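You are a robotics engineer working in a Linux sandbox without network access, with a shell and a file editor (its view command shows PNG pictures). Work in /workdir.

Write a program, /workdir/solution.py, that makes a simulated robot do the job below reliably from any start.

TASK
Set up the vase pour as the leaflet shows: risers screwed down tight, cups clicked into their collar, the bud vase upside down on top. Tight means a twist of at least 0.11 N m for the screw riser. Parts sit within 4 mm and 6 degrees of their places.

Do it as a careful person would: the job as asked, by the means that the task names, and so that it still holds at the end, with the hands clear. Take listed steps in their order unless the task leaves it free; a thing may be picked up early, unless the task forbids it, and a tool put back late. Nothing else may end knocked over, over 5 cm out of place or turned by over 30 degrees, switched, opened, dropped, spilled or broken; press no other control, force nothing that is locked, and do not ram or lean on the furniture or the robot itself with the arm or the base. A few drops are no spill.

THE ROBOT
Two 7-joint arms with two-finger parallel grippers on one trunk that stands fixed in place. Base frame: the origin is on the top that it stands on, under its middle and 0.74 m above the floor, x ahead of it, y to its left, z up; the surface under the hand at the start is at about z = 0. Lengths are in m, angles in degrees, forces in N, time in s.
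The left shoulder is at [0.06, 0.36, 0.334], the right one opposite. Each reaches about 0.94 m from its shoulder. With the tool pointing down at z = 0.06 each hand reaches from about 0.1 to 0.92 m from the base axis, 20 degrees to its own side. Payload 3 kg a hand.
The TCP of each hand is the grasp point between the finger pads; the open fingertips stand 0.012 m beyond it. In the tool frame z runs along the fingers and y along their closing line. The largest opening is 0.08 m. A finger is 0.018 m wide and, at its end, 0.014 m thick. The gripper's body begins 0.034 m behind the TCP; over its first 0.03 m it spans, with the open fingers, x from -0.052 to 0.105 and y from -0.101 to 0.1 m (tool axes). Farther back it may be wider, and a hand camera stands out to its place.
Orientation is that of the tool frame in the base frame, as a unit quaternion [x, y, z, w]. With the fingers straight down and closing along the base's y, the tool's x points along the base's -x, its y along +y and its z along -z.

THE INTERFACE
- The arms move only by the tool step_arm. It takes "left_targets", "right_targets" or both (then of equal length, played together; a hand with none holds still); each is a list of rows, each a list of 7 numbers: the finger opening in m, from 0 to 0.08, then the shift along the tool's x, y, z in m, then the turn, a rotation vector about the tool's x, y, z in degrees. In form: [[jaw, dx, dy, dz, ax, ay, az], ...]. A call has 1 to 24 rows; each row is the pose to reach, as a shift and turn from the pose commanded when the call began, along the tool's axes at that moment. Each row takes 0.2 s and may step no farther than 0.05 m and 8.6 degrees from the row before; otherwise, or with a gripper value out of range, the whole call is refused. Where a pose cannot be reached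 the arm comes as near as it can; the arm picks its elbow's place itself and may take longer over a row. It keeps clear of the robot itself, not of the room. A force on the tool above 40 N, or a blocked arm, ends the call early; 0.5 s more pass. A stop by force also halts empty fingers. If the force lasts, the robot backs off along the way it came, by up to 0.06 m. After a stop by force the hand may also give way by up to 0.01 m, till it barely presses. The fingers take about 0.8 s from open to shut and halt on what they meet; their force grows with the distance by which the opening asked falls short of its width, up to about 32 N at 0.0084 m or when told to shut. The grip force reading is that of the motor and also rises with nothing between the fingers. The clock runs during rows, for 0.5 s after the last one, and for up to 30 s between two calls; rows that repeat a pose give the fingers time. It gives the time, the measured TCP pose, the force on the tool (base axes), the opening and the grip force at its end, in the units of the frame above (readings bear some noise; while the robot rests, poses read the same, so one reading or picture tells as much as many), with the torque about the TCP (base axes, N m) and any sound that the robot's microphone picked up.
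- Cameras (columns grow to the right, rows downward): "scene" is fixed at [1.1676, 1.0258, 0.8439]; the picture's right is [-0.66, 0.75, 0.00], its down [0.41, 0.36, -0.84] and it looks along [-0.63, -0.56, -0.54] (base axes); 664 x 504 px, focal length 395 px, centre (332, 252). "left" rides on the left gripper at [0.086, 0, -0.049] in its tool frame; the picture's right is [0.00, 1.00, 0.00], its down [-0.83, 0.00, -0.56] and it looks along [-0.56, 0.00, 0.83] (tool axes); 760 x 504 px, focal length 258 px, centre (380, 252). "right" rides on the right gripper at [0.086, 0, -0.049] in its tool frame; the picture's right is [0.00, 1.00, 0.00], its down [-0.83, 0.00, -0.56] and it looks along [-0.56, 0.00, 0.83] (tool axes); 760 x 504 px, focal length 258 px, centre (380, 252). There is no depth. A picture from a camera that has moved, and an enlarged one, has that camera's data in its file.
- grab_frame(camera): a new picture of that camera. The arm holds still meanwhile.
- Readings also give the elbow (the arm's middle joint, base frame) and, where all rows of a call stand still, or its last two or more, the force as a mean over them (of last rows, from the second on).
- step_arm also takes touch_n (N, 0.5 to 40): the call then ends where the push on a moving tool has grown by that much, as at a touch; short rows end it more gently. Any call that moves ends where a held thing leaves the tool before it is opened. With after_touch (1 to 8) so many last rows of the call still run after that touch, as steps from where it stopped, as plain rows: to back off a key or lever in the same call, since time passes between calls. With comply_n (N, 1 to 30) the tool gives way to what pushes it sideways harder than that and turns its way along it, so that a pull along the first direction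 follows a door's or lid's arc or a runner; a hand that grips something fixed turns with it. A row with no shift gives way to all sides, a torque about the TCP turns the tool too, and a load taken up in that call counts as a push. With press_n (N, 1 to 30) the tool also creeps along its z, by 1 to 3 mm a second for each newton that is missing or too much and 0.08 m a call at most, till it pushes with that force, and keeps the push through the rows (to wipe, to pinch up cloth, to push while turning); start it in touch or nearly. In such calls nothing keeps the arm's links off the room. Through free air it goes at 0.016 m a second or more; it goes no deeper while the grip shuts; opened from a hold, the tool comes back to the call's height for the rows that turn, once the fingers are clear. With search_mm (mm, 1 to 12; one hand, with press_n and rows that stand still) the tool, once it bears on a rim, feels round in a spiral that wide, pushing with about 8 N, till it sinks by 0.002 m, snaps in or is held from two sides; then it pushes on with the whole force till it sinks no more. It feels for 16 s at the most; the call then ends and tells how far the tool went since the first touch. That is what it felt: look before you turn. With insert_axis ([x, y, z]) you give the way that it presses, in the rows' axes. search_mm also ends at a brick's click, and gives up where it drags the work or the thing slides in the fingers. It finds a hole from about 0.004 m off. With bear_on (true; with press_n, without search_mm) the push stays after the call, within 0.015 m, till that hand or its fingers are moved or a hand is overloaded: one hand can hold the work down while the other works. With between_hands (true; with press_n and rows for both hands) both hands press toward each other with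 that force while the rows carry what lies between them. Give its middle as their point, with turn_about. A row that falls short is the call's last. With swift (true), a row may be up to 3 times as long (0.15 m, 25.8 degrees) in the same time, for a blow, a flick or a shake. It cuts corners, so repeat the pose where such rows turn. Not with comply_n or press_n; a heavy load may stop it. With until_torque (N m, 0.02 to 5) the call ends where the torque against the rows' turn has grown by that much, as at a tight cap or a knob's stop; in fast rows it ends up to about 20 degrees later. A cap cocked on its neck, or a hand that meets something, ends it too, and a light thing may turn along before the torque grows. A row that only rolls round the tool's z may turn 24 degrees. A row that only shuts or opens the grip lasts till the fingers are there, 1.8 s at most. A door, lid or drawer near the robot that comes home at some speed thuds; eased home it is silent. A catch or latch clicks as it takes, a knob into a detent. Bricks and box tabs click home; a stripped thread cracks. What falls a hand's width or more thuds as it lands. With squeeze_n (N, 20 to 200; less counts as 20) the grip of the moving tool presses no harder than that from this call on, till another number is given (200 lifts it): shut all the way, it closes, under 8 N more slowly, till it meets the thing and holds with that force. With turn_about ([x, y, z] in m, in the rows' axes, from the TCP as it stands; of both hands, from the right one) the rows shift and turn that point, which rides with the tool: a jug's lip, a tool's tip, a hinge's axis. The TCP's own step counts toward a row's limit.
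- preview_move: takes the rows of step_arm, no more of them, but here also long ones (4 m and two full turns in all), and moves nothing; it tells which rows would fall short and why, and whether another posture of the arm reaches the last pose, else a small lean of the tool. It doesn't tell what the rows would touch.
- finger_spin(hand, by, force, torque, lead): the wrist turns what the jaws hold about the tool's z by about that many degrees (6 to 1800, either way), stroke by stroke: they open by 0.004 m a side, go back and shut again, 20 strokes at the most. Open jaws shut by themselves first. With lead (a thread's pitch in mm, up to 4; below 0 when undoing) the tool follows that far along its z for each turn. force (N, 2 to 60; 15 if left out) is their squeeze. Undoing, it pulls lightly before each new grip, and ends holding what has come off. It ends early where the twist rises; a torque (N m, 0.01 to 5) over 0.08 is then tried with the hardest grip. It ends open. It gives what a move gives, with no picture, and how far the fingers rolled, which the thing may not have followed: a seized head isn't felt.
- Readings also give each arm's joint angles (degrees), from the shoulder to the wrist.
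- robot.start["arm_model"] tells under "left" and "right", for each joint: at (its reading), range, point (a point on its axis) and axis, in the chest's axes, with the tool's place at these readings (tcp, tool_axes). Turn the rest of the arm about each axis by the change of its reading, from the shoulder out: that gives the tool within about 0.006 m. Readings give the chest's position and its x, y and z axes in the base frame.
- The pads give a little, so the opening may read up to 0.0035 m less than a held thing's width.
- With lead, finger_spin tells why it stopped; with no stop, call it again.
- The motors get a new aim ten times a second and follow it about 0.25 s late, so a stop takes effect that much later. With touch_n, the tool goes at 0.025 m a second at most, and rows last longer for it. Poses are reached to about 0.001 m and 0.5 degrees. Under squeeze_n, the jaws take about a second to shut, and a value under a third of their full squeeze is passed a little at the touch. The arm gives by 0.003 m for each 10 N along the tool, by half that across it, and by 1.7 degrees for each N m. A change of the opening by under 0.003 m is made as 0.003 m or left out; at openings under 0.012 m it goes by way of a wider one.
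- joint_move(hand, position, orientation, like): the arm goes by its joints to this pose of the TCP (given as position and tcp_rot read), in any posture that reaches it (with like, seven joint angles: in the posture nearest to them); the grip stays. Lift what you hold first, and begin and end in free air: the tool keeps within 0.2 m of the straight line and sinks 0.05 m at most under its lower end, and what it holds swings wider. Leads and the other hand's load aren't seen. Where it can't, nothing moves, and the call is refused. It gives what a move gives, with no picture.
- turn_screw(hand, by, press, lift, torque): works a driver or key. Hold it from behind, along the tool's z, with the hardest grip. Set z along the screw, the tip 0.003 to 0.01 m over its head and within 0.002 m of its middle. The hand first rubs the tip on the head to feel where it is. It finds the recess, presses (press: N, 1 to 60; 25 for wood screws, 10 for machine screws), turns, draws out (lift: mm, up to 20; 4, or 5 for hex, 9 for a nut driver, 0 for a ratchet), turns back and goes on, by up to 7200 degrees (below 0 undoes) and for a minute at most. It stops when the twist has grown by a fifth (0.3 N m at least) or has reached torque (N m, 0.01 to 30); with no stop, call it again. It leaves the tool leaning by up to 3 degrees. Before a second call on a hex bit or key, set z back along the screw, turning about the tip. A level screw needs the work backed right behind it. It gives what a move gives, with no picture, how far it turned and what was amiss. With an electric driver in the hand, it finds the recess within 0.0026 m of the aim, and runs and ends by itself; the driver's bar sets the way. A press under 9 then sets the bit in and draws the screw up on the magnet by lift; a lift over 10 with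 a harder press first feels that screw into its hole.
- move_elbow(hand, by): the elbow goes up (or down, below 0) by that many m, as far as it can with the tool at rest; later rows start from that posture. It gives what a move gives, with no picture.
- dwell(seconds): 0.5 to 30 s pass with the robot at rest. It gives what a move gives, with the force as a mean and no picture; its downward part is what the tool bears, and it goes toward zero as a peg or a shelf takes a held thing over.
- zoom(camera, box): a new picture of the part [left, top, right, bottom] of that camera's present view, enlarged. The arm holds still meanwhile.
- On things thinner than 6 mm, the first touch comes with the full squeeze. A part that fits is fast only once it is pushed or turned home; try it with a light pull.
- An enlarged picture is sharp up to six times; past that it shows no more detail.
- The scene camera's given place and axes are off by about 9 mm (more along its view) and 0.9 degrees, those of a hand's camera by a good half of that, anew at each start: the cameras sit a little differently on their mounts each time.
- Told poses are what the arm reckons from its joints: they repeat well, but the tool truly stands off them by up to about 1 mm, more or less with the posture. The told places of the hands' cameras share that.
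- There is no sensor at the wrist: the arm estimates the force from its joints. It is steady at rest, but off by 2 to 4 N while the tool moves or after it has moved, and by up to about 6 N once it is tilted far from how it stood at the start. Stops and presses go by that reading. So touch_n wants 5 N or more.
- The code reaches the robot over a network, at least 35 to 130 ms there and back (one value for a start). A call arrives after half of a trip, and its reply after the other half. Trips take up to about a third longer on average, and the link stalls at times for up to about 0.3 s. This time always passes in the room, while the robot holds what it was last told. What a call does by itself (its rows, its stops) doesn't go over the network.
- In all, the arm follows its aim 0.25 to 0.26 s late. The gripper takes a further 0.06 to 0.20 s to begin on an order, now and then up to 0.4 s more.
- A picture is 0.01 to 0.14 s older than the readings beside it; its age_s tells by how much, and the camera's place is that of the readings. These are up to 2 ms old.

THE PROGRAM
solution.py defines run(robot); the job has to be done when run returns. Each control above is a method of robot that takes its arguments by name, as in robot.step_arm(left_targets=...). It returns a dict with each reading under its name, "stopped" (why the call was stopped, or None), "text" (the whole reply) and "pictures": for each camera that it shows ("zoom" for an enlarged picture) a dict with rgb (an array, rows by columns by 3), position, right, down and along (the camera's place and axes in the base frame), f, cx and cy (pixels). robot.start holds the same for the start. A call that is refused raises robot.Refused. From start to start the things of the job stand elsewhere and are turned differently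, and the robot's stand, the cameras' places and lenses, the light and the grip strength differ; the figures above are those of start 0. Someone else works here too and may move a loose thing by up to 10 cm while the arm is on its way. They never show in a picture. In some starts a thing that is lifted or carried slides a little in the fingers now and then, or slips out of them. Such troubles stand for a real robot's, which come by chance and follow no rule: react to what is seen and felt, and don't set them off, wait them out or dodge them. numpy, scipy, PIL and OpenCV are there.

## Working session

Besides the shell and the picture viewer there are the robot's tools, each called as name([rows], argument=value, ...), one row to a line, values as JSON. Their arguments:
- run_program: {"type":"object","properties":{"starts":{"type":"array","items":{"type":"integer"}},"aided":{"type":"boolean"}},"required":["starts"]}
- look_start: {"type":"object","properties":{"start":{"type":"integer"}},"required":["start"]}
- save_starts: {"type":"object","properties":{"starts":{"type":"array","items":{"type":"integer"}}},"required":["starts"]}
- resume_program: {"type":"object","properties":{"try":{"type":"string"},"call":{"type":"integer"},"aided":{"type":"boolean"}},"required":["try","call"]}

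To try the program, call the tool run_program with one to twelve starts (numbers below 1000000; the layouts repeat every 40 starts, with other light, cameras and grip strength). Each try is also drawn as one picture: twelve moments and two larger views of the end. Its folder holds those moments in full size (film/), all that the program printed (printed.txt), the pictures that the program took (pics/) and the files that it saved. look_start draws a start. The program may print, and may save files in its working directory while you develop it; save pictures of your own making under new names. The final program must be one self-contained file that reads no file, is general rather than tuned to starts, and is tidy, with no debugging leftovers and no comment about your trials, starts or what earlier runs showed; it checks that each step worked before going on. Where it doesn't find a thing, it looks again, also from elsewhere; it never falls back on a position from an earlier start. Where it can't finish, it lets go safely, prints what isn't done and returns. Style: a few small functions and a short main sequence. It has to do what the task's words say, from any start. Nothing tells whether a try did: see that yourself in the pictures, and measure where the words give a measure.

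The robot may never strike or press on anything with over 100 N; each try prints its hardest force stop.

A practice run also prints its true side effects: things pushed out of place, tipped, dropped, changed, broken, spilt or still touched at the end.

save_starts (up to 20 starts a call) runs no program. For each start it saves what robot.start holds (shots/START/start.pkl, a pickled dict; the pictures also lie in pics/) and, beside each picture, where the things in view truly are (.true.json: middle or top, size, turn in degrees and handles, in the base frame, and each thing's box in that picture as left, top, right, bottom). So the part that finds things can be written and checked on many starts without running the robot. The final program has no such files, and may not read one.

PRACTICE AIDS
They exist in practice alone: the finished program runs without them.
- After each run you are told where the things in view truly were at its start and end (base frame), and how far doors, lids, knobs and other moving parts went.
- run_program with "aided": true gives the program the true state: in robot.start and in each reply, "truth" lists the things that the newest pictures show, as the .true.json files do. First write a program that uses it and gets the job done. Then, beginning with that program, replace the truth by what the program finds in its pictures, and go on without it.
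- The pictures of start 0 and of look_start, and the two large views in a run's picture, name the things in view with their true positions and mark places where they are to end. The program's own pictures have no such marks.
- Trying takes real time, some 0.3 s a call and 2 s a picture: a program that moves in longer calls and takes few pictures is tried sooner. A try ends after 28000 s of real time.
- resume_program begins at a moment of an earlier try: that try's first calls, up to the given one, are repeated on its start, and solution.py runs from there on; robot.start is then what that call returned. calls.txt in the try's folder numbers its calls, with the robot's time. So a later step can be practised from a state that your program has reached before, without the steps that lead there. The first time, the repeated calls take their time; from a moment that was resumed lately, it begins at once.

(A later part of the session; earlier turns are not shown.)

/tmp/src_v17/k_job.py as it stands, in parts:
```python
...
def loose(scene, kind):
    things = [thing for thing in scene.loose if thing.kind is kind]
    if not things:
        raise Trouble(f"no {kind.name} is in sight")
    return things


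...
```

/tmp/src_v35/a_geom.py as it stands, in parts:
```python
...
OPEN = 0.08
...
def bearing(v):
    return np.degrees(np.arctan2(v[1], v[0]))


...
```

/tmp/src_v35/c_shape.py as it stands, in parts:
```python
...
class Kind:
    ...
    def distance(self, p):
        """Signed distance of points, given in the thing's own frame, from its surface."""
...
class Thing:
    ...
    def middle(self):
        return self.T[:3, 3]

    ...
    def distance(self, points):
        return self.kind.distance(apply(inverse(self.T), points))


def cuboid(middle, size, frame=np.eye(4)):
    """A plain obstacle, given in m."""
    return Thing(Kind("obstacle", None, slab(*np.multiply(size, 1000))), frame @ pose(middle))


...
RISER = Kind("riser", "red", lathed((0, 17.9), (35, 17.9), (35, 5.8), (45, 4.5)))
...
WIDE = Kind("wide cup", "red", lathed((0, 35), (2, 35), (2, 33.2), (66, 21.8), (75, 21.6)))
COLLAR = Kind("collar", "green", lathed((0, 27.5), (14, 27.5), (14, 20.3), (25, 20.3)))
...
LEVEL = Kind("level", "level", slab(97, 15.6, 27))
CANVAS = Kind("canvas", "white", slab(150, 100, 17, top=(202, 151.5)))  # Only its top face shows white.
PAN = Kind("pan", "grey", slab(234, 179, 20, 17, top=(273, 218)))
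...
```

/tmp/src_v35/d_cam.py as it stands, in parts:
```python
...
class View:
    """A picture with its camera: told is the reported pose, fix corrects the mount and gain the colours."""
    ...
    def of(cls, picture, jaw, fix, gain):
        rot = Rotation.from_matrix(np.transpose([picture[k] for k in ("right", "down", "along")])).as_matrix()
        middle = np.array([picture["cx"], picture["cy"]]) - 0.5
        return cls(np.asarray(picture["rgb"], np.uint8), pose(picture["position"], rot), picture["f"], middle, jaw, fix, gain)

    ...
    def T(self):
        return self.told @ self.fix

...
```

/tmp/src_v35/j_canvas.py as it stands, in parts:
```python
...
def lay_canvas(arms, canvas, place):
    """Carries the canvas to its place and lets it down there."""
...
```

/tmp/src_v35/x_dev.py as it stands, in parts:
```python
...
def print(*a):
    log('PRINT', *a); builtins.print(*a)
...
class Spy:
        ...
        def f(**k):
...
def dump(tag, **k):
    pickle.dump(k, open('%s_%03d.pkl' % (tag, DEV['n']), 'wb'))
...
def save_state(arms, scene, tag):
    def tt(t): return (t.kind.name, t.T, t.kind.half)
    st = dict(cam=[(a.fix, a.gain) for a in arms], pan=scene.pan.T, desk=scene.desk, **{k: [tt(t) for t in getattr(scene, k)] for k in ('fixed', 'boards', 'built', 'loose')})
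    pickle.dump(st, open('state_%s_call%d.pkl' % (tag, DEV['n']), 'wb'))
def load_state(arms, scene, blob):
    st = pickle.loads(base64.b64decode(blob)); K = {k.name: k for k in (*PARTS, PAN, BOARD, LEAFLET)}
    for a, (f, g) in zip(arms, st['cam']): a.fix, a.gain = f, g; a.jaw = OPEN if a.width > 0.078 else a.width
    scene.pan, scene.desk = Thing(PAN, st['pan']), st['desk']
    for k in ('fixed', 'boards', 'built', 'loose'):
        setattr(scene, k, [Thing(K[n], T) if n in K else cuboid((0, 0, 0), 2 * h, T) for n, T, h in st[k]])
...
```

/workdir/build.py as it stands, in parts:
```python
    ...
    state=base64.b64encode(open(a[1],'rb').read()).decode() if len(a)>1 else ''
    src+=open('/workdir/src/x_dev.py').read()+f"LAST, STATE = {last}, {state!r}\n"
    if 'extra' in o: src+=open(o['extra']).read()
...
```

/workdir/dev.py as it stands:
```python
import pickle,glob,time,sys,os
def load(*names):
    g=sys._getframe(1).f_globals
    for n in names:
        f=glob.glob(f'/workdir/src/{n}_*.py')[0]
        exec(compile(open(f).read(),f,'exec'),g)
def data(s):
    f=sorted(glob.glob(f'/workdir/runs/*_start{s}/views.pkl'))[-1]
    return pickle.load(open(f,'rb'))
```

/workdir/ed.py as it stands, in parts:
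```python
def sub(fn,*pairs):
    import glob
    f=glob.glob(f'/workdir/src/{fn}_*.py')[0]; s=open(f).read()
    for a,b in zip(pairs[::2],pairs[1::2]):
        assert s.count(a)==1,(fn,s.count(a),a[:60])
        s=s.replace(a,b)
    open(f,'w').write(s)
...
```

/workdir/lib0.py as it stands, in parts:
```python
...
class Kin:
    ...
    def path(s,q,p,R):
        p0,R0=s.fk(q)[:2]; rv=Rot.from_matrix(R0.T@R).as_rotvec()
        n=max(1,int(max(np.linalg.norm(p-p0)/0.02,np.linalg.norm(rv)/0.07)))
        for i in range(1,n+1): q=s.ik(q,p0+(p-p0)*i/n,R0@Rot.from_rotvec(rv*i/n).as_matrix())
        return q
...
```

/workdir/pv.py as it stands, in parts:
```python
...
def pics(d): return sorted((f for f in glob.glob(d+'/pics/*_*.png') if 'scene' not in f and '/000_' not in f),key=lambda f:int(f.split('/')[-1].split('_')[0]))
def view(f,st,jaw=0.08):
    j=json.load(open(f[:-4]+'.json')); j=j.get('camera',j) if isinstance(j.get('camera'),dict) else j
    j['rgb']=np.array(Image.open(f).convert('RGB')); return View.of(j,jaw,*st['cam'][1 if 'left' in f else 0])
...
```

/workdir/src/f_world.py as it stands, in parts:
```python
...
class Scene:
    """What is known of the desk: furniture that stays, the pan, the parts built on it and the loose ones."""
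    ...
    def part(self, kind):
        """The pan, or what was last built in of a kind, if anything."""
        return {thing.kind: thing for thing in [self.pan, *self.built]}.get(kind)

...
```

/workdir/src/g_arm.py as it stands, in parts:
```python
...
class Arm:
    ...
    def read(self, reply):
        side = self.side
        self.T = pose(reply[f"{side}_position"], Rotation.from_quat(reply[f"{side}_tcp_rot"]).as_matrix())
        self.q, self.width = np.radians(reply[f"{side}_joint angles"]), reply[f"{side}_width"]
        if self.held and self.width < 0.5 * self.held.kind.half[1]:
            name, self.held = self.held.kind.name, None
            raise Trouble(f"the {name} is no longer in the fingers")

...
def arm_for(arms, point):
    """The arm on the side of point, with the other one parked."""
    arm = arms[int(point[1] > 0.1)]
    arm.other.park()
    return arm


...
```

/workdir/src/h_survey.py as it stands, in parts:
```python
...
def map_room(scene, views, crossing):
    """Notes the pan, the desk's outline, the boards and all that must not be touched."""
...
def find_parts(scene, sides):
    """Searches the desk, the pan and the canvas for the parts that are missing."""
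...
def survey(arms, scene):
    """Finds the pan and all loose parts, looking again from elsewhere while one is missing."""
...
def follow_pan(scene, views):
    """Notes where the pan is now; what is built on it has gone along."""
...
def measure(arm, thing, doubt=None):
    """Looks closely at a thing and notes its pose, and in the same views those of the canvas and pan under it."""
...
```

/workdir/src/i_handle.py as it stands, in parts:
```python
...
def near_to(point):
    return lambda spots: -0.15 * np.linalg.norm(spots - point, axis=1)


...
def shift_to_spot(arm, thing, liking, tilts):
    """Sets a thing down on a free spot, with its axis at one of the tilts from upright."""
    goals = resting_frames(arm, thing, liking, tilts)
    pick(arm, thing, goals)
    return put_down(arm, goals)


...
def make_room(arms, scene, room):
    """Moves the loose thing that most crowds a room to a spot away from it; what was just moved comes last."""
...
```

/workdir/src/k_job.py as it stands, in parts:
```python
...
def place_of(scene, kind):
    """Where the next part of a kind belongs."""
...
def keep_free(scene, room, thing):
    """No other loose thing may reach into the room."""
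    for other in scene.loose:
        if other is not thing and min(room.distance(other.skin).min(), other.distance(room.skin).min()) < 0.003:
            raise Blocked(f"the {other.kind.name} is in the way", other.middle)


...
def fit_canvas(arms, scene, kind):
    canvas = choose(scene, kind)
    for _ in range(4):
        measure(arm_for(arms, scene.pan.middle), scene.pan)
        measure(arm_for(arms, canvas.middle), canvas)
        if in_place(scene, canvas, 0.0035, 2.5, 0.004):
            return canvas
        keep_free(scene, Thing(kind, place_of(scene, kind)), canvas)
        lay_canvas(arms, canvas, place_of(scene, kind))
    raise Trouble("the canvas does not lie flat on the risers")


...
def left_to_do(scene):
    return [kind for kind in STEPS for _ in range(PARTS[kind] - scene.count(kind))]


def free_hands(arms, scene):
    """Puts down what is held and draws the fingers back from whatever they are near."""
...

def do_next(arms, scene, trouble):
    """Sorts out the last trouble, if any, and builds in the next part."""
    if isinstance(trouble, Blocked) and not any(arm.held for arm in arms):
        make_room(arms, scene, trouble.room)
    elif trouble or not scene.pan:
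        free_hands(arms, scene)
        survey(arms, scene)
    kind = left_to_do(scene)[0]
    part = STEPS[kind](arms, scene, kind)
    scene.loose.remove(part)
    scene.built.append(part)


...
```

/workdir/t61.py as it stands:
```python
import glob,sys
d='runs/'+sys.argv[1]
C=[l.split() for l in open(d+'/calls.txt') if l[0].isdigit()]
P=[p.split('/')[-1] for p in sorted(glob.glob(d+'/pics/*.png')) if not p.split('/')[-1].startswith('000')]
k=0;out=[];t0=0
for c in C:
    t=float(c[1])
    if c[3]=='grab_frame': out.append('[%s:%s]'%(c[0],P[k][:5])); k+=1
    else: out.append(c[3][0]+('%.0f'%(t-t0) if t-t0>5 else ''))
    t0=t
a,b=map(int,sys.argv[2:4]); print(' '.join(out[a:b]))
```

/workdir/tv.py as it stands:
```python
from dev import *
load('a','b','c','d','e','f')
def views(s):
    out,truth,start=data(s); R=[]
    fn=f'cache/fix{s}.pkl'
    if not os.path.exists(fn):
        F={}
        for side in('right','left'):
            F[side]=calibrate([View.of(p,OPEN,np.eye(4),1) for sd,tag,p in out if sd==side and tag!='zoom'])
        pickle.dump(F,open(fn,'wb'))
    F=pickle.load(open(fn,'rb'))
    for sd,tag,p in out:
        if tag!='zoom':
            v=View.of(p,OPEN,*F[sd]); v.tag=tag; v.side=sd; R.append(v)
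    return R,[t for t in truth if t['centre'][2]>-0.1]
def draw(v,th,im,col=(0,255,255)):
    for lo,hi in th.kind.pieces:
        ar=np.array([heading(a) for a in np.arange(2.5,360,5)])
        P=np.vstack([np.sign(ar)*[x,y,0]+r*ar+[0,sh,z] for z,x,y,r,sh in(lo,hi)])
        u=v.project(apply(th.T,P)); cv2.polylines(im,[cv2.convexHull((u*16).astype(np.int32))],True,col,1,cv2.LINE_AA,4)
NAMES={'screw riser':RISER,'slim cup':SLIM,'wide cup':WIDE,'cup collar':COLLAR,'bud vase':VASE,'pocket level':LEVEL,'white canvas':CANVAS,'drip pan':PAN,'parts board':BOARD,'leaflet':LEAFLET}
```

```bash
cd /workdir; python3 t61.py 041_start134 230 420 | cut -c1-170 | head -130; ls runs/041_start134/film
```

```text
s d s d s d s d s d s d s5 s s s s s d s s j j [254:289_r] j [256:291_r] j [258:293_r] j [260:295_r] j [262:297_r] j [264:299_r] j [266:301_r] j [268:303_r] s j [271:306_
00_0s.png
01_31s.png
02_48s.png
03_82s.png
04_111s.png
05_291s.png
06_346s.png
07_542s.png
08_751s.png
09_998s.png
10_1171s.png
11_1421s.png
```

View /workdir/runs/041_start134/film.png

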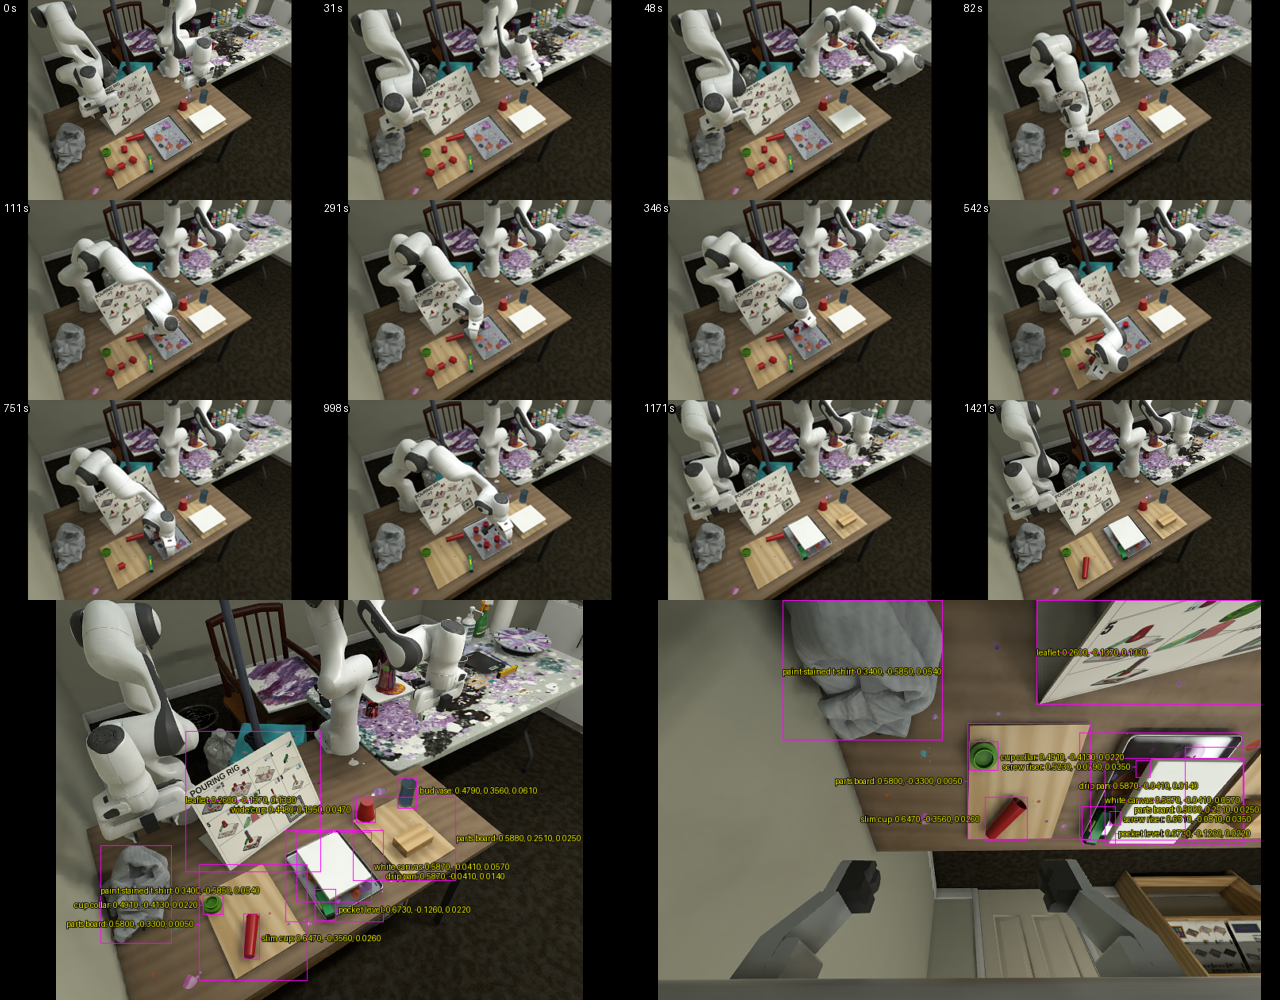

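```bash
cd /workdir; cat > /tmp/e.py <<'EOF'
import sys; sys.path.insert(0,'/workdir')
from ed import *
sub('k','''        keep_free(scene, Thing(kind, place_of(scene, kind)), canvas)
''','''        keep_free(scene, cuboid((0, 0, 0.025), (0.23, 0.175, 0.06), scene.pan.T), canvas)
''')
sub('k','''def do_next(arms, scene, trouble):
    """Sorts out the last trouble, if any, and builds in the next part."""
    if isinstance(trouble, Blocked) and not any(arm.held for arm in arms):
        make_room(arms, scene, trouble.room)
    elif trouble or not scene.pan:
        free_hands(arms, scene)
        survey(arms, scene)
''','''def buried(scene):
    """Whether the next part seems to be in the pan, out of reach below a canvas that can still be taken off."""
    kind = left_to_do(scene)[0]
    elsewhere = [thing for thing in scene.loose if thing.kind is kind and scene.pan.distance(thing.middle) > 0.015]
    return scene.setbacks > 3 and kind in (LEVEL, WIDE, COLLAR) and not elsewhere


def uncover(arms, scene):
    """Clears the canvas and takes it back to its block."""
    while scene.part(CANVAS):
        thing = scene.built.pop()
        scene.loose.append(thing)
        arm = arm_for(arms, thing.middle)
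        measure(arm, thing)
        if thing.kind is CANVAS:
            lay_canvas(arms, thing, scene.block)
        else:
            shift_to_spot(arm, thing, near_to(scene.boards[0].middle * (X + Y) * 0 + scene.pan.middle - 0.3 * Y), (0,))


def do_next(arms, scene, trouble):
    """Sorts out the last trouble, if any, and builds in the next part."""
    if isinstance(trouble, Blocked) and not any(arm.held for arm in arms) and not buried(scene):
        make_room(arms, scene, trouble.room)
    elif trouble or not scene.pan:
        free_hands(arms, scene)
        survey(arms, scene)
        if buried(scene):
            uncover(arms, scene)
            survey(arms, scene)
''')
sub('k','scene.boards[0].middle * (X + Y) * 0 + scene.pan.middle - 0.3 * Y','scene.pan.middle - 0.3 * Y')
sub('x_dev' if False else 'k','XXXX','XXXX') if False else None
EOF
python3 /tmp/e.py; cat ed.py; cat pv.py | head -30; grep -n "drip pan\|white canvas" runs/041_start134/calls.txt | head -3; sed -n 1,3p runs/041_start134/calls.txt | cut -c1-200; wc -l runs/041_start134/calls.txt; python3 t61.py 041_start134 230 520 | fold -w 200
```

```text
def sub(fn,*pairs):
    import glob
    f=glob.glob(f'/workdir/src/{fn}_*.py')[0]; s=open(f).read()
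    for a,b in zip(pairs[::2],pairs[1::2]):
        assert s.count(a)==1,(fn,s.count(a),a[:60])
        s=s.replace(a,b)
    open(f,'w').write(s)
def cut(fn,start,end,new):
    import glob
    f=glob.glob(f'/workdir/src/{fn}_*.py')[0]; s=open(f).read()
    assert s.count(start)==1,(fn,s.count(start),start)
    a=s.index(start); b=s.index(end,a+1) if end else len(s)
    open(f,'w').write(s[:a]+new+s[b:])
# helpers: views from a run's saved pictures
from dev import *
load('a','b','c','d','e','f','g','h','i','j','k')
import json
from PIL import Image
exec('def draw'+open('tv.py').read().split('def draw')[1])
KINDS={k.name:k for k in(RISER,SLIM,WIDE,COLLAR,VASE,LEVEL,CANVAS,PAN,BOARD,LEAFLET)}
def state(d): return pickle.load(open(sorted(glob.glob(d+'/state_*'),key=lambda f:int(f.split('call')[-1][:-4]))[0],'rb'))
def pics(d): return sorted((f for f in glob.glob(d+'/pics/*_*.png') if 'scene' not in f and '/000_' not in f),key=lambda f:int(f.split('/')[-1].split('_')[0]))
def view(f,st,jaw=0.08):
    j=json.load(open(f[:-4]+'.json')); j=j.get('camera',j) if isinstance(j.get('camera'),dict) else j
    j['rgb']=np.array(Image.open(f).convert('RGB')); return View.of(j,jaw,*st['cam'][1 if 'left' in f else 0])
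def world(d,step,s):
    st=pickle.load(open(glob.glob(f'{d}/state_{step}_*')[0],'rb')); sc=Scene(); sc.pan,sc.desk=Thing(PAN,st['pan']),st['desk']
    for k in('fixed','boards','built','loose'): setattr(sc,k,[Thing(KINDS[n],T) if n in KINDS else cuboid((0,0,0),2*h,T) for n,T,h in st[k]])
    class R: start=pickle.load(open(f'shots/{s}/start.pkl','rb'))
    arms=[Arm(R,k,sc) for k in('right','left')]; arms[0].other,arms[1].other=arms[::-1]
    return arms,sc
import re
def grabs(d):
    """DEV call number -> picture file"""
    log=open(d+'/log.txt').read(); refused=[int(m) for m in re.findall(r'^(\d+)\|\d+ +REFUSED',log,re.M)]
    calls=[int(l.split()[0]) for l in open(d+'/calls.txt') if 'grab_frame' in l]
    if not any('refused' in l for l in open(d+'/calls.txt')):
        out=[]
        for c in calls:
            for r in refused: c+= c>=r
            out.append(c)
        calls=out
    return dict(zip(calls,pics(d)))
1 2.4 s joint_move
2 6.1 s joint_move
3 6.1 s grab_frame
492 runs/041_start134/calls.txt
s d s d s d s d s d s d s5 s s s s s d s s j j [254:289_r] j [256:291_r] j [258:293_r] j [260:295_r] j [262:297_r] j [264:299_r] j [266:301_r] j [268:303_r] s j [271:306_r] s s [274:309_r] s [276:311_
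r] s s s j [281:316_r] j [283:318_r] j [285:320_r] j [287:323_r] j [289:325_l] j [291:327_l] j [293:329_l] j [295:331_l] j11 [297:333_r] j [299:335_r] j [301:337_r] j [303:339_r] j j [306:342_l] j [30
8:344_l] j [310:346_l] j [312:348_l] j9 j [315:351_r] j [317:353_r] j j [320:356_l] j [322:358_l] j j j [326:363_r] j [328:365_r] j [330:367_r] j [332:369_r] j [334:371_r] j [336:373_r] j j [339:376_r
] j [341:378_r] s j [344:381_r] s s [347:384_r] s [349:386_r] s s [352:389_r] s s s s s s j [360:397_r] j [362:399_r] j [364:402_r] j [366:404_r] j [368:406_r] j [370:408_r] j [372:410_r] j [374:412_r
] s8 j [377:415_r] s s [380:418_r] s [382:420_r] s s [385:423_r] s s s s s s j j [394:432_r] j [396:434_r] j [398:436_r] j [400:438_r] j [402:440_r] j [404:442_r] s6 j j s s s s j [413:452_r] j [415:4
54_r] j j [418:457_l] j [420:459_l] j j [423:462_r] j [425:464_r] j [427:466_r] j [429:468_r] j [431:470_r] j [433:472_r] j [435:474_r] j [437:476_r] j [439:478_l] j [441:480_l] j [443:482_l] j [445:4
84_l] j [447:486_r] j [449:488_r] j [451:490_r] j [453:492_r] j [455:494_r] j [457:496_r] s6 j j s s s s j [466:506_r] j [468:508_r] j [470:510_r] j [472:512_r] j j [475:515_l] j [477:517_l] j [479:51
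9_l] j [481:521_l] j j [484:524_r] j [486:526_r] j [488:528_r] j [490:530_r] j j
```

```bash
cd /workdir; python3 - <<'EOF'
from ed import *
sub('x_dev'[:1]+'' if False else 'k','XX','XX') if False else None
s=open('src/x_dev.py').read()
s=s.replace("pan=scene.pan.T, desk=scene.desk,","pan=scene.pan.T, desk=scene.desk, studs=scene.studs, block=scene.block,")
s=s.replace("scene.pan, scene.desk = Thing(PAN, st['pan']), st['desk']","scene.pan, scene.desk, scene.studs, scene.block = Thing(PAN, st['pan']), st['desk'], st['studs'], st['block']")
open('src/x_dev.py','w').write(s)
EOF
cat > t66.py <<'EOF'
from pv import *
d='runs/041_start134'; out,_,start=pickle.load(open(d+'/views.pkl','rb')); F=pickle.load(open('cache/fix134.pkl','rb'))
sides=[[View.of(p,OPEN,*F[sd]) for sd,tag,p in out if sd==side and tag=='sur'] for side in('right','left')]
sc=Scene(); map_room(sc,sides[0]+sides[1],[View.of(p,OPEN,*F[sd]) for sd,tag,p in out if tag=='cal']); find_parts(sc,sides)
st=dict(cam=[F['right'],F['left']])
vs=[view(f,st) for f in pics(d) if 316<=int(f.split('/')[-1].split('_')[0])<=331]
follow_pan(sc,vs); print(sc.pan.middle,bearing(sc.pan.T[:3,0]))
for k in [RISER]*4+[CANVAS]:
    th=next(t for t in sc.loose if t.kind is k); th.T=place_of(sc,k)
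    if k is RISER: th.T[2,3]=0.035
    sc.loose.remove(th); sc.built.append(th)
def tt(t): return (t.kind.name, t.T, t.kind.half)
st.update(pan=sc.pan.T,desk=sc.desk,studs=sc.studs,block=sc.block,**{k:[tt(t) for t in getattr(sc,k)] for k in('fixed','boards','built','loose')})
pickle.dump(st,open('/tmp/st134.pkl','wb')); print([(t.kind.name,t.middle.round(3)) for t in sc.loose])
EOF
python3 t66.py; python3 build.py 6 /tmp/st134.pkl
```

```text
[ 0.58774472 -0.04147428  0.01      ] -0.7719140464512394
[('wide cup', array([0.449, 0.195, 0.048])), ('vase', array([0.48 , 0.356, 0.061])), ('slim cup', array([ 0.497, -0.22 ,  0.027])), ('collar', array([ 0.49 , -0.413,  0.022])), ('level', array([ 0.697, -0.222,  0.024]))]
unused: []
```

resume_program(try="041_start134", call=296, aided=true)

```text
start 134: the program ran to its end; ended at 1715 s after 380 calls; force stops 0; side effects: none; picture: runs/042_start134/film.png
truly, at the start (base frame, m): drip pan middle [0.591, -0.036, 0.014], turned 0.0 degrees; white canvas middle [0.638, 0.252, 0.045], turned 91.0 degrees; pocket level middle [0.698, -0.222, 0.023], turned 157.0 degrees; wide cup middle [0.448, 0.195, 0.047], turned -146.0 degrees; bud vase middle [0.479, 0.356, 0.061], turned -46.0 degrees; screw riser middle [0.625, -0.367, 0.026], turned 176.0 degrees; screw riser middle [0.631, -0.298, 0.026], turned 120.0 degrees; screw riser middle [0.629, -0.437, 0.026], turned 125.0 degrees; screw riser middle [0.534, -0.312, 0.026], turned -111.0 degrees; cup collar middle [0.491, -0.413, 0.022], turned -17.0 degrees; slim cup middle [0.497, -0.221, 0.026], turned 165.0 degrees; parts board middle [0.58, -0.33, 0.005], turned 90.0 degrees; parts board middle [0.588, 0.251, 0.025], turned 91.0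 degrees; leaflet middle [0.26, -0.137, 0.133], turned 103.0 degrees; paint-stained t-shirt middle [0.34, -0.585, 0.054], its own corners (two of the hem, then the upper outer ends) [[0.319, -0.679, 0.002], [0.323, -0.642, 0.001], [0.418, -0.683, 0.021], [0.356, -0.68, 0.002]], the middle of its top edge [0.339, -0.536, 0.099], 12% lying open
truly, at the end (base frame, m): drip pan middle [0.587, -0.042, 0.014], turned -1.0 degrees; white canvas middle [0.587, -0.043, 0.057], turned 179.0 degrees; pocket level middle [0.507, -0.041, 0.079], turned 89.0 degrees; wide cup middle [0.43, 0.183, 0.044], turned -152.0 degrees; bud vase middle [0.482, 0.415, 0.028], turned -1.0 degrees; screw riser middle [0.524, -0.002, 0.035], turned -166.0 degrees; screw riser middle [0.523, -0.079, 0.035], turned -109.0 degrees; cup collar middle [0.491, -0.413, 0.022], turned -17.0 degrees; slim cup middle [0.646, -0.326, 0.026], turned -151.0 degrees; parts board middle [0.589, 0.238, 0.025], turned 91.0 degrees; leaflet middle [0.26, -0.137, 0.133], turned 103.0 degrees
Setback: the level has moved
Setback: no room to handle the level
Setback: no room to handle the level
Setback: no room to handle the level
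Setback: no room to handle the level
Setback: the level is in the way
Setback: the level has slid in the fingers
Setback: the level is in the way
```

```bash
cd /workdir; grep -v "^[0-9|]* *\(step_arm\|joint_move\|dwell\)" runs/042_start134/log.txt | cut -c1-190 | grep -v "^     " | head -90
```

```text
0|0 === STEP 6 level cpu 2
4|1135 pan pan [587.1 -41.2 10.0] tilt 0.0 yaw -0.9 | err [0.1 0.8 -0.0] tilt 0 yaw -1.0
8|1140 PRINT Setback: the level has moved
8|1140 === STEP 6 level cpu 2
17|1153    jmove  l [481.9 199.6 322.3] w80.0 F[2.2, 0.0, -1.6]  OFF POSTURE [ 18.  -3.   0. 121.   7.  83.  16.] vs [5.9, -3.2, 11.9, 121.2, 7.1, 83.1, 15.6]
24|1160 pan pan [587.5 -41.3 10.0] tilt 0.0 yaw -0.8 | err [0.5 0.7 -0.0] tilt 0 yaw -1.0
24|1160 refit wide cup [449.1 195.1 48.4] tilt 0.0 yaw 91.1 | err [1.1 0.1 1.4] tilt 0 yaw -146.0 sup 0.81 moved [-0.2 0.2 0.4]
24|1160 refit vase [479.9 355.4 61.6] tilt 180.0 yaw 44.1 | err [0.9 -0.6 0.6] tilt 0 yaw -46.0 sup 0.74 moved [-0.2 -0.1 0.8]
24|1160 refit slim cup [497.0 -219.4 26.3] tilt 88.6 yaw 75.4 | err [0.0 1.6 0.3] tilt 89 yaw 165.0 sup 0.82 moved [0.1 0.4 -0.2]
24|1160 refit collar [490.7 -413.0 22.3] tilt 0.0 yaw -34.3 | err [-0.3 -0.0 0.3] tilt 0 yaw -17.0 sup 0.87 moved [0.5 -0.1 -0.2]
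24|1160 refit level [697.2 -221.7 24.5] tilt 2.8 yaw 157.5 | err [24.2 -95.7 2.5] tilt 91 yaw 169.0 sup 0.00 moved [0.0 -0.0 -0.0]
24|1160 refit canvas [586.0 -41.8 56.7] tilt 0.0 yaw 0.1 | err [-1.0 0.2 -0.3] tilt 0 yaw -180.0 sup 0.85 moved [-1.5 -0.4 0.7]
24|1160 survey 
29|1168 pan pan [586.6 -41.0 10.0] tilt 0.0 yaw -0.9 | err [-0.4 1.0 -0.0] tilt 0 yaw -1.0
33|1173 refit level [673.4 -136.7 34.3] tilt 26.7 yaw 0.0 | err [0.4 -10.7 12.3] tilt 91 yaw 169.0 sup 0.41 moved [1.7 -4.4 7.4]
33|1173 PRINT Setback: no room to handle the level
33|1173 === STEP 6 level cpu 5
37|1178 refit level [668.6 -137.5 41.4] tilt 147.9 yaw -1.2 | err [-4.4 -11.5 19.4] tilt 91 yaw 169.0 sup 0.49 moved [-4.9 -0.8 7.1]
42|1185 refit slim cup [496.3 -219.8 26.4] tilt 88.6 yaw 75.8 | err [-0.7 1.2 0.4] tilt 89 yaw 165.0 sup 0.91 moved [-0.7 -0.3 0.0]
42|1185 plan right slim cup tool tilt 6 cam z 0.11 pitch 82 at [503.7 -190.4 24.7]
50|1200 hold slim cup d 0.0 [0.0 0.0 0.0] rot 0 TRUE slide [-0.1 0.4 0.3] off [1.1 -1.3 1.4] tilt 89
53|1204 hold slim cup d 0.0 [0.0 0.0 0.0] rot 0 TRUE slide [1.0 0.1 0.1] off [2.1 -1.2 1.6] tilt 90
56|1209 lowered, above goal 0.5
63|1218 pan pan [586.9 -41.1 10.0] tilt 0.0 yaw -0.8 | err [-0.1 0.9 -0.0] tilt 0 yaw -1.0
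67|1222 refit level [667.6 -136.8 40.2] tilt 150.8 yaw -2.1 | err [-5.4 -10.8 18.2] tilt 91 yaw 169.0 sup 0.51 moved [-1.0 0.8 -1.2]
67|1222 PRINT Setback: no room to handle the level
67|1222 === STEP 6 level cpu 13
71|1227 refit level [669.1 -136.8 40.9] tilt 150.7 yaw -1.9 | err [-3.9 -10.8 18.9] tilt 91 yaw 169.0 sup 0.47 moved [1.5 -0.0 0.6]
75|1232 refit slim cup [555.8 -295.8 25.8] tilt 88.6 yaw 90.5 | err [-0.2 1.2 -0.2] tilt 89 yaw -179.0 sup 0.93 moved [0.5 -0.5 -2.0]
75|1232 plan right slim cup tool tilt 1 cam z -0.02 pitch 90 at [555.7 -283.4 29.1]
83|1248 hold slim cup d 0.0 [0.0 0.0 0.0] rot 0 TRUE slide [0.1 -0.2 0.4] off [1.3 -0.7 0.3] tilt 89
86|1252 hold slim cup d 0.0 [0.0 0.0 0.0] rot 0 TRUE slide [0.0 0.6 0.3] off [1.3 -0.1 0.6] tilt 90
89|1258 lowered, above goal -0.7
96|1268 pan pan [587.1 -41.4 10.0] tilt 0.0 yaw -0.9 | err [0.1 0.6 -0.0] tilt 0 yaw -1.0
100|1272 refit level [668.9 -136.5 40.3] tilt 150.7 yaw -1.9 | err [-4.1 -10.5 18.3] tilt 91 yaw 169.0 sup 0.48 moved [-0.2 0.3 -0.5]
100|1272 PRINT Setback: no room to handle the level
100|1272 === STEP 6 level cpu 22
104|1276 refit level [672.8 -135.4 41.1] tilt 145.7 yaw -1.4 | err [-0.2 -9.4 19.1] tilt 91 yaw 169.0 sup 0.45 moved [3.9 1.1 0.8]
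108|1281 refit slim cup [645.7 -325.1 25.5] tilt 88.6 yaw 120.3 | err [-1.3 0.9 -0.5] tilt 89 yaw -150.0 sup 0.93 moved [0.2 -0.5 -0.8]
108|1281 plan right slim cup tool tilt 1 cam z 0.02 pitch 90 at [630.3 -298.7 24.5]
116|1297 hold slim cup d 0.0 [0.0 0.0 0.0] rot 0 TRUE slide [0.5 -0.4 0.0] off [-1.2 -0.2 -0.5] tilt 89
119|1300 hold slim cup d 0.0 [0.0 0.0 0.0] rot 0 TRUE slide [-0.2 -0.3 0.3] off [-1.3 -0.5 -0.1] tilt 90
122|1306 lowered, above goal -0.8
129|1315 pan pan [586.7 -41.0 10.0] tilt 0.0 yaw -0.9 | err [-0.3 1.0 -0.0] tilt 0 yaw -1.0
133|1320 refit level [670.4 -132.4 31.2] tilt 144.5 yaw -1.4 | err [-2.6 -6.4 9.2] tilt 91 yaw 169.0 sup 0.57 moved [-2.4 3.0 -9.9]
133|1320 PRINT Setback: no room to handle the level
133|1320 === STEP 6 level cpu 31
142|1330 pan pan [587.4 -41.6 10.0] tilt 0.0 yaw -0.8 | err [0.4 0.4 -0.0] tilt 0 yaw -1.0
142|1330 refit wide cup [449.3 195.2 49.7] tilt 0.0 yaw -147.3 | err [1.3 0.2 2.7] tilt 0 yaw -146.0 sup 0.83 moved [0.2 0.2 1.4]
142|1330 refit vase [479.9 355.2 61.5] tilt 180.0 yaw 86.3 | err [0.9 -0.8 0.5] tilt 0 yaw -46.0 sup 0.74 moved [-0.0 -0.3 -0.0]
142|1330 refit collar [490.7 -412.9 22.7] tilt 0.0 yaw -152.9 | err [-0.3 0.1 0.7] tilt 0 yaw -17.0 sup 0.88 moved [0.0 0.1 0.4]
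142|1330 refit level [666.4 -139.0 34.5] tilt 180.0 yaw -1.5 | err [-6.6 -13.0 12.5] tilt 91 yaw 169.0 sup 0.44 moved [-4.0 -6.6 3.2]
142|1330 refit slim cup [646.0 -326.0 25.7] tilt 88.6 yaw 119.5 | err [-0.0 -0.0 -0.3] tilt 89 yaw -151.0 sup 0.84 moved [0.2 -0.9 -0.6]
142|1330 refit canvas [586.0 -41.1 55.7] tilt 0.0 yaw 0.2 | err [-1.0 0.9 -1.3] tilt 0 yaw -180.0 sup 0.85 moved [-1.3 0.5 -0.3]
142|1330 survey 
147|1338 refit canvas [586.1 -41.2 56.3] tilt 0.0 yaw 0.1 | err [-0.9 0.8 -0.7] tilt 0 yaw -180.0 sup 0.93 moved [-1.3 0.3 0.3]
147|1338 carry 0.09 turn -90 [('[665.3 -95.0 47.2]', 10, -0.17), ('[506.9 12.5 47.2]', 10, -0.17)]
178|1394 laid canvas [639.2 252.6 39.5] tilt 0.2 yaw -89.8 | err [52.2 294.6 -17.5] tilt 0 yaw -180.0 place [639.2 252.2 43.7]
189|1409 pan pan [587.2 -41.7 10.0] tilt 0.0 yaw -0.8 | err [0.2 0.3 -0.0] tilt 0 yaw -1.0
189|1409 refit wide cup [449.1 195.2 48.6] tilt 0.0 yaw -172.4 | err [1.1 0.2 1.6] tilt 0 yaw -146.0 sup 0.84 moved [-0.2 -0.1 -1.1]
189|1409 refit vase [479.9 355.5 60.7] tilt 180.0 yaw 133.1 | err [0.9 -0.5 -0.3] tilt 0 yaw -46.0 sup 0.73 moved [0.0 0.3 -0.8]
189|1409 refit collar [490.6 -413.0 22.8] tilt 0.0 yaw -105.2 | err [-0.4 0.0 0.8] tilt 0 yaw -17.0 sup 0.89 moved [-0.1 -0.1 0.0]
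189|1409 refit slim cup [645.8 -325.9 25.7] tilt 88.6 yaw 119.4 | err [-0.2 0.1 -0.3] tilt 89 yaw -151.0 sup 0.84 moved [-0.2 0.1 -0.0]
189|1409 refit level [671.4 -125.6 20.6] tilt 32.6 yaw -12.0 | err [-1.6 0.4 -1.4] tilt 91 yaw 169.0 sup 0.54 moved [-2.4 1.2 0.1]
189|1409 refit canvas [641.6 252.6 43.5] tilt 0.0 yaw -88.0 | err [1.6 -0.4 -1.5] tilt 0 yaw 92.0 sup 0.94 moved [2.4 0.0 4.0]
189|1409 survey 
194|1417 pan pan [586.9 -41.1 10.0] tilt 0.0 yaw -0.8 | err [-0.1 0.9 -0.0] tilt 0 yaw -1.0
200|1427 refit canvas [641.2 252.8 44.3] tilt 0.0 yaw -88.1 | err [1.2 -0.2 -0.7] tilt 0 yaw 92.0 sup 0.96 moved [-0.4 0.2 0.8]
200|1427 PRINT Setback: the level is in the way
200|1427 === STEP 5 canvas cpu 39
207|1438 refit level [673.3 -127.2 25.2] tilt 90.0 yaw -6.9 | err [0.3 -1.2 3.2] tilt 91 yaw 169.0 sup 0.53 moved [1.9 -1.6 4.6]
207|1438 plan right level tool tilt 23 cam z -0.38 pitch 90 at [677.8 -127.7 36.3]
215|1454 hold level d 3.8 [2.3 0.0 2.9] rot 6 TRUE slide [1.3 0.3 1.1] off [0.4 0.7 2.2] tilt 90
218|1460 lowered, above goal 1.8
220|1463 PRINT Setback: the level has slid in the fingers
220|1463 === STEP 5 canvas cpu 42
237|1486 pan pan [587.5 -41.4 10.0] tilt 0.0 yaw -0.8 | err [0.5 0.6 -0.0] tilt 0 yaw -1.0
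237|1486 refit wide cup [449.3 194.9 48.3] tilt 0.0 yaw 88.8 | err [1.3 -0.1 1.3] tilt 0 yaw -146.0 sup 0.81 moved [0.2 -0.3 -0.3]
237|1486 refit vase [480.2 355.5 61.6] tilt 180.0 yaw 89.7 | err [1.2 -0.5 0.6] tilt 0 yaw -46.0 sup 0.73 moved [0.3 -0.1 0.9]
237|1486 refit collar [490.8 -412.8 22.4] tilt 0.0 yaw -25.1 | err [-0.2 0.2 0.4] tilt 0 yaw -17.0 sup 0.86 moved [0.1 0.2 -0.3]
237|1486 refit slim cup [645.8 -325.4 25.9] tilt 88.6 yaw 119.4 | err [-0.2 0.6 -0.1] tilt 89 yaw -151.0 sup 0.85 moved [0.1 0.5 0.3]
237|1486 refit canvas [641.2 252.8 44.0] tilt 0.0 yaw -88.1 | err [1.2 -0.2 -1.0] tilt 0 yaw 92.0 sup 0.95 moved [-0.0 -0.1 -0.3]
237|1486 refit level [672.8 -132.5 27.3] tilt 90.0 yaw 179.6 | err [-1.2 -4.5 5.3] tilt 91 yaw 173.0 sup 0.56 moved [-2.0 -5.6 3.8]
237|1486 survey 
242|1492 pan pan [586.6 -41.6 10.0] tilt 0.0 yaw -0.8 | err [-0.4 0.4 -0.0] tilt 0 yaw -1.0
248|1501 refit canvas [641.0 253.0 44.3] tilt 0.0 yaw -88.1 | err [1.0 0.0 -0.7] tilt 0 yaw 92.0 sup 0.94 moved [-0.2 0.3 0.3]
248|1501 PRINT Setback: the level is in the way
248|1501 === STEP 5 canvas cpu 44
253|1509 refit level [670.6 -128.4 22.4] tilt 90.0 yaw 176.0 | err [-3.4 -0.4 0.4] tilt 91 yaw 173.0 sup 0.53 moved [-2.2 4.1 -4.9]
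253|1509 plan right level tool tilt 23 cam z -0.38 pitch 90 at [676.2 -128.8 35.8]
```

View /workdir/runs/042_start134/film.png

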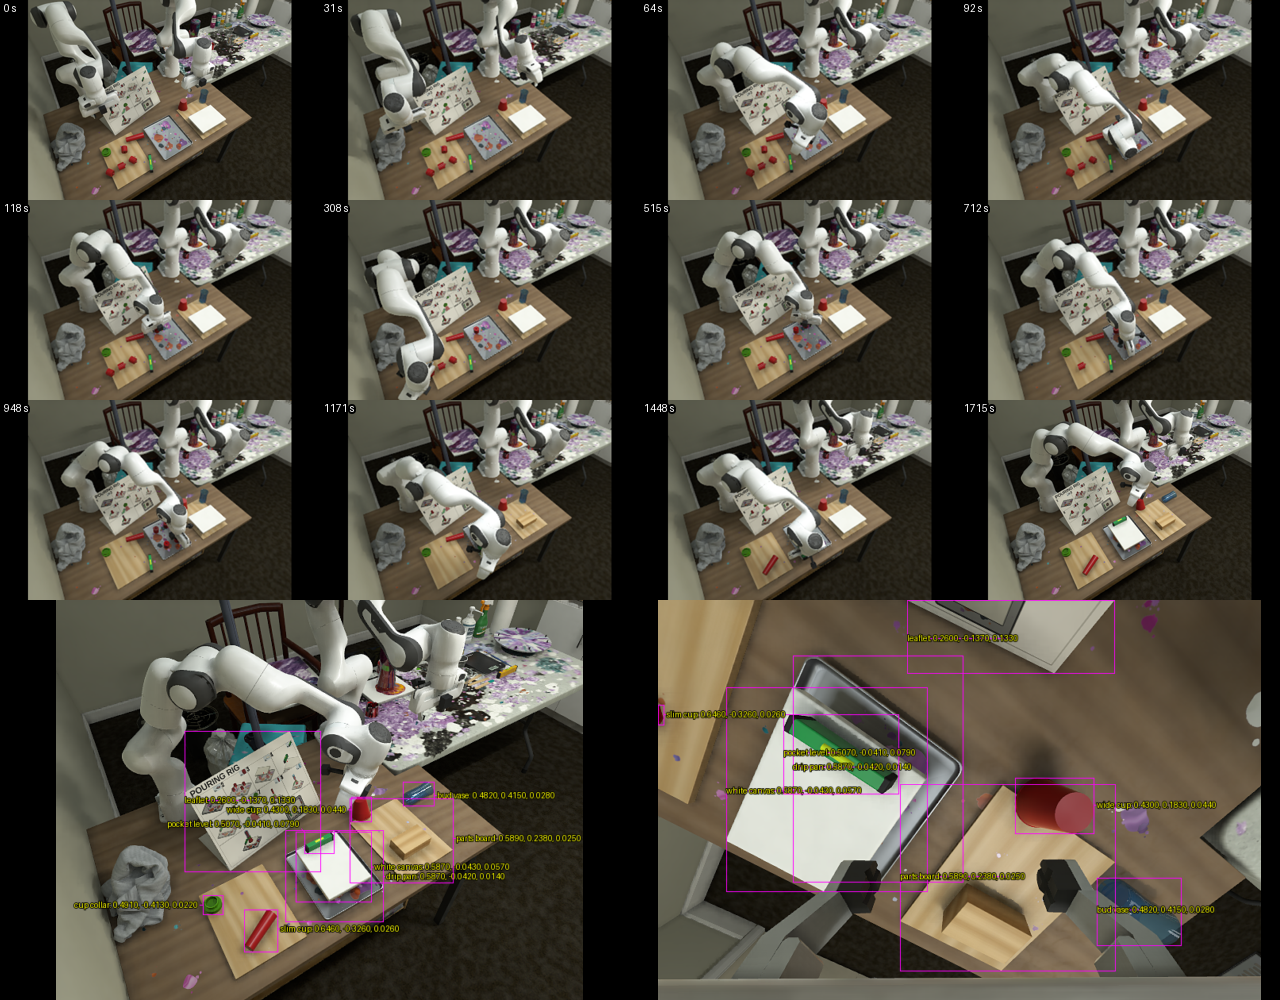

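```bash
cd /workdir; awk -F'|' '$1>=253' runs/042_start134/log.txt | cut -c1-200 | grep -v "^     " | grep -v "step_arm  r \|joint_move  r " | head -120
```

```text
253|1509 refit level [670.6 -128.4 22.4] tilt 90.0 yaw 176.0 | err [-3.4 -0.4 0.4] tilt 91 yaw 173.0 sup 0.53 moved [-2.2 4.1 -4.9]
253|1509 plan right level tool tilt 23 cam z -0.38 pitch 90 at [676.2 -128.8 35.8]
257|1521    step_arm {'touch_n': 8} r [676.5 -127.7 36.6] w41.8 F[3.0, -1.5, 1.3]  
258|1522    step_arm {'squeeze_n': 200} r [676.4 -127.7 36.4] w27.0 F[2.9, -1.2, 1.2]  
261|1523 hold level d 0.0 [0.0 0.0 0.0] rot 0 TRUE slide [-0.0 0.2 -0.7] off [2.8 0.8 0.3] tilt 90
265|1532 hold level d 0.0 [0.0 0.0 0.0] rot 0 TRUE slide [-0.5 -1.6 1.2] off [2.3 -0.8 1.5] tilt 89
267|1536    step_arm {'touch_n': 5} r [495.0 -251.7 63.3] w27.0 F[1.7, -2.0, 1.6] ["stopped in row 12 (right hand): the force on the tool changed by as much as was asked; the commanded pose now lies o
268|1537    step_arm {'touch_n': 5} r [495.1 -251.6 63.3] w27.0 F[2.0, -2.2, 2.1] ["stopped in row 2 (right hand): the force on the tool changed by as much as was asked; the commanded pose now lies on
268|1537 lowered, above goal 0.3
275|1546 pan pan [586.8 -41.2 10.0] tilt 0.0 yaw -0.9 | err [-0.2 0.8 -0.0] tilt 0 yaw -1.0
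278|1554    joint_move  l [618.0 123.7 195.8] w80.0 F[-0.2, 0.1, -0.2]  
280|1556    joint_move  l [742.7 334.4 196.2] w80.0 F[1.1, 0.1, -1.3]  
281|1556 refit canvas [641.1 252.8 44.5] tilt 0.0 yaw -88.1 | err [1.1 -0.2 -0.5] tilt 0 yaw 92.0 sup 0.96 moved [0.1 -0.2 0.3]
281|1556 carry 0.09 turn 87 [('[589.9 172.0 34.7]', 15, -0.26), ('[692.3 333.7 35.5]', 10, -0.17)]
282|1563    joint_move  l [606.7 424.3 325.9] w80.0 F[2.1, -0.3, -1.2]  
283|1564    joint_move  l [420.4 459.5 339.5] w80.0 F[1.5, -0.4, 0.5]  
284|1567    joint_move  l [583.1 428.0 257.5] w80.0 F[0.7, -1.0, -0.9]  
285|1570    joint_move  l [698.4 343.6 95.3] w80.0 F[1.1, -0.1, 0.4]  
290|1578    step_arm {'touch_n': 8} r [584.2 163.7 34.3] w80.0 F[0.4, -1.4, 2.2]  
291|1581    step_arm {'touch_n': 8} l [698.4 344.6 36.1] w80.0 F[1.7, -0.4, 0.2]  
293|1584    dwell {'seconds': 0.5}  
295|1586    dwell {'seconds': 0.5}  
297|1588    dwell {'seconds': 0.5}  
299|1590    dwell {'seconds': 0.5}  
301|1592    dwell {'seconds': 0.5}  
303|1594    dwell {'seconds': 0.5}  
305|1596    dwell {'seconds': 0.5}  
307|1598    dwell {'seconds': 0.5}  
309|1600    dwell {'seconds': 0.5}  
313|1610    step_arm {'touch_n': 5} r [657.1 -90.3 61.3] w80.0 F[5.6, -3.7, 0.3] l [516.1 8.4 58.1] w80.0 F[-3.3, 0.7, -1.0] ["stopped in row 5 (left hand): the force on the tool changed by as much as
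314|1612    step_arm {'touch_n': 5} r [657.7 -91.1 62.2] w80.0 F[5.4, -4.3, 0.2] l [516.5 8.3 57.1] w80.0 F[-2.8, 0.9, -1.0] ["stopped in row 3 (left hand): the force on the tool changed by as much as
316|1615    dwell {'seconds': 0.5}  
318|1618    step_arm  l [505.4 17.6 116.6] w80.0 F[0.4, 0.3, -0.5]  
318|1618 laid canvas [587.1 -41.3 68.7] tilt 0.6 yaw -0.9 | err [-52.9 -294.3 23.7] tilt 0 yaw 92.0 place [586.8 -41.2 56.0]
319|1620    joint_move  l [419.7 460.5 340.3] w80.0 F[2.0, -0.9, -0.6]  
323|1627 pan pan [586.8 -41.2 10.0] tilt 0.0 yaw -0.9 | err [-0.2 0.8 -0.0] tilt 0 yaw -1.0
327|1632 refit canvas [585.8 -41.7 56.7] tilt 0.0 yaw -0.8 | err [-1.2 1.3 -0.3] tilt 0 yaw 179.0 sup 0.93 moved [-1.3 -0.4 -12.0]
327|1632 === STEP 6 level cpu 53
331|1636 pan pan [587.2 -41.3 10.0] tilt 0.0 yaw -0.9 | err [0.2 0.7 -0.0] tilt 0 yaw -1.0
335|1640 refit level [494.2 -274.1 60.3] tilt 90.0 yaw -114.0 | err [-0.8 0.9 1.3] tilt 90 yaw -33.0 sup 0.86 moved [-0.9 -9.1 2.6]
335|1640 plan right level tool tilt 15 cam z -0.26 pitch 75 at [484.2 -274.4 87.6]
341|1660    step_arm {'touch_n': 10} r [468.9 -275.2 145.2] w30.9 F[0.0, -2.8, 0.7]  
343|1663    step_arm {'touch_n': 8} r [484.4 -273.6 87.3] w30.9 F[2.3, -1.2, 0.3]  
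344|1664    step_arm {'squeeze_n': 200} r [484.3 -273.1 87.4] w16.1 F[2.3, -1.3, 0.3]  
347|1666 hold level d 0.0 [0.0 0.0 0.0] rot 0 TRUE slide [-0.1 0.5 0.0] off [-1.3 0.3 -1.4] tilt 90
352|1676 hold level d 0.0 [0.0 0.0 0.0] rot 0 TRUE slide [-0.1 -0.3 -0.2] off [-1.3 -0.0 -1.6] tilt 0
354|1680    step_arm {'touch_n': 5} r [506.3 -70.2 89.0] w16.1 F[2.0, -1.3, 4.5] ["stopped in row 13 (right hand): the force on the tool changed by as much as was asked; the commanded pose now lies on
355|1682    step_arm {'touch_n': 5} r [506.1 -70.5 89.0] w16.1 F[1.0, -0.6, 4.7] ["stopped in row 3 (right hand): the force on the tool changed by as much as was asked; the commanded pose now lies on 
355|1682 lowered, above goal 0.5
364|1693 refit level [506.2 -42.5 78.9] tilt 0.0 yaw -90.7 | err [-0.8 -0.5 -0.1] tilt 0 yaw 89.0 sup 0.92 moved [-0.3 -2.1 -0.1]
367|1700    step_arm {'touch_n': 8} r [505.4 -42.3 84.0] w30.1 F[3.6, -2.3, 0.3]  
368|1701    step_arm {'squeeze_n': 200} r [505.4 -42.3 84.0] w16.1 F[3.4, -2.1, 0.2]  
372|1706    step_arm {'touch_n': 5} r [506.5 -41.2 83.8] w16.1 F[3.0, -3.2, 1.0] ["stopped in row 5 (right hand): the force on the tool changed by as much as was asked; the commanded pose now lies on 
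373|1707    step_arm {'touch_n': 5} r [506.6 -41.3 83.9] w16.1 F[2.7, -3.0, 1.6] ["stopped in row 3 (right hand): the force on the tool changed by as much as was asked; the commanded pose now lies on 
373|1707 lowered, above goal -0.5
380|1715 refit level [506.6 -41.3 79.2] tilt 0.0 yaw -91.0 | err [-0.4 -0.3 0.2] tilt 0 yaw 89.0 sup 0.91 moved [0.3 -0.9 0.3]
380|1715 END cpu 58
```

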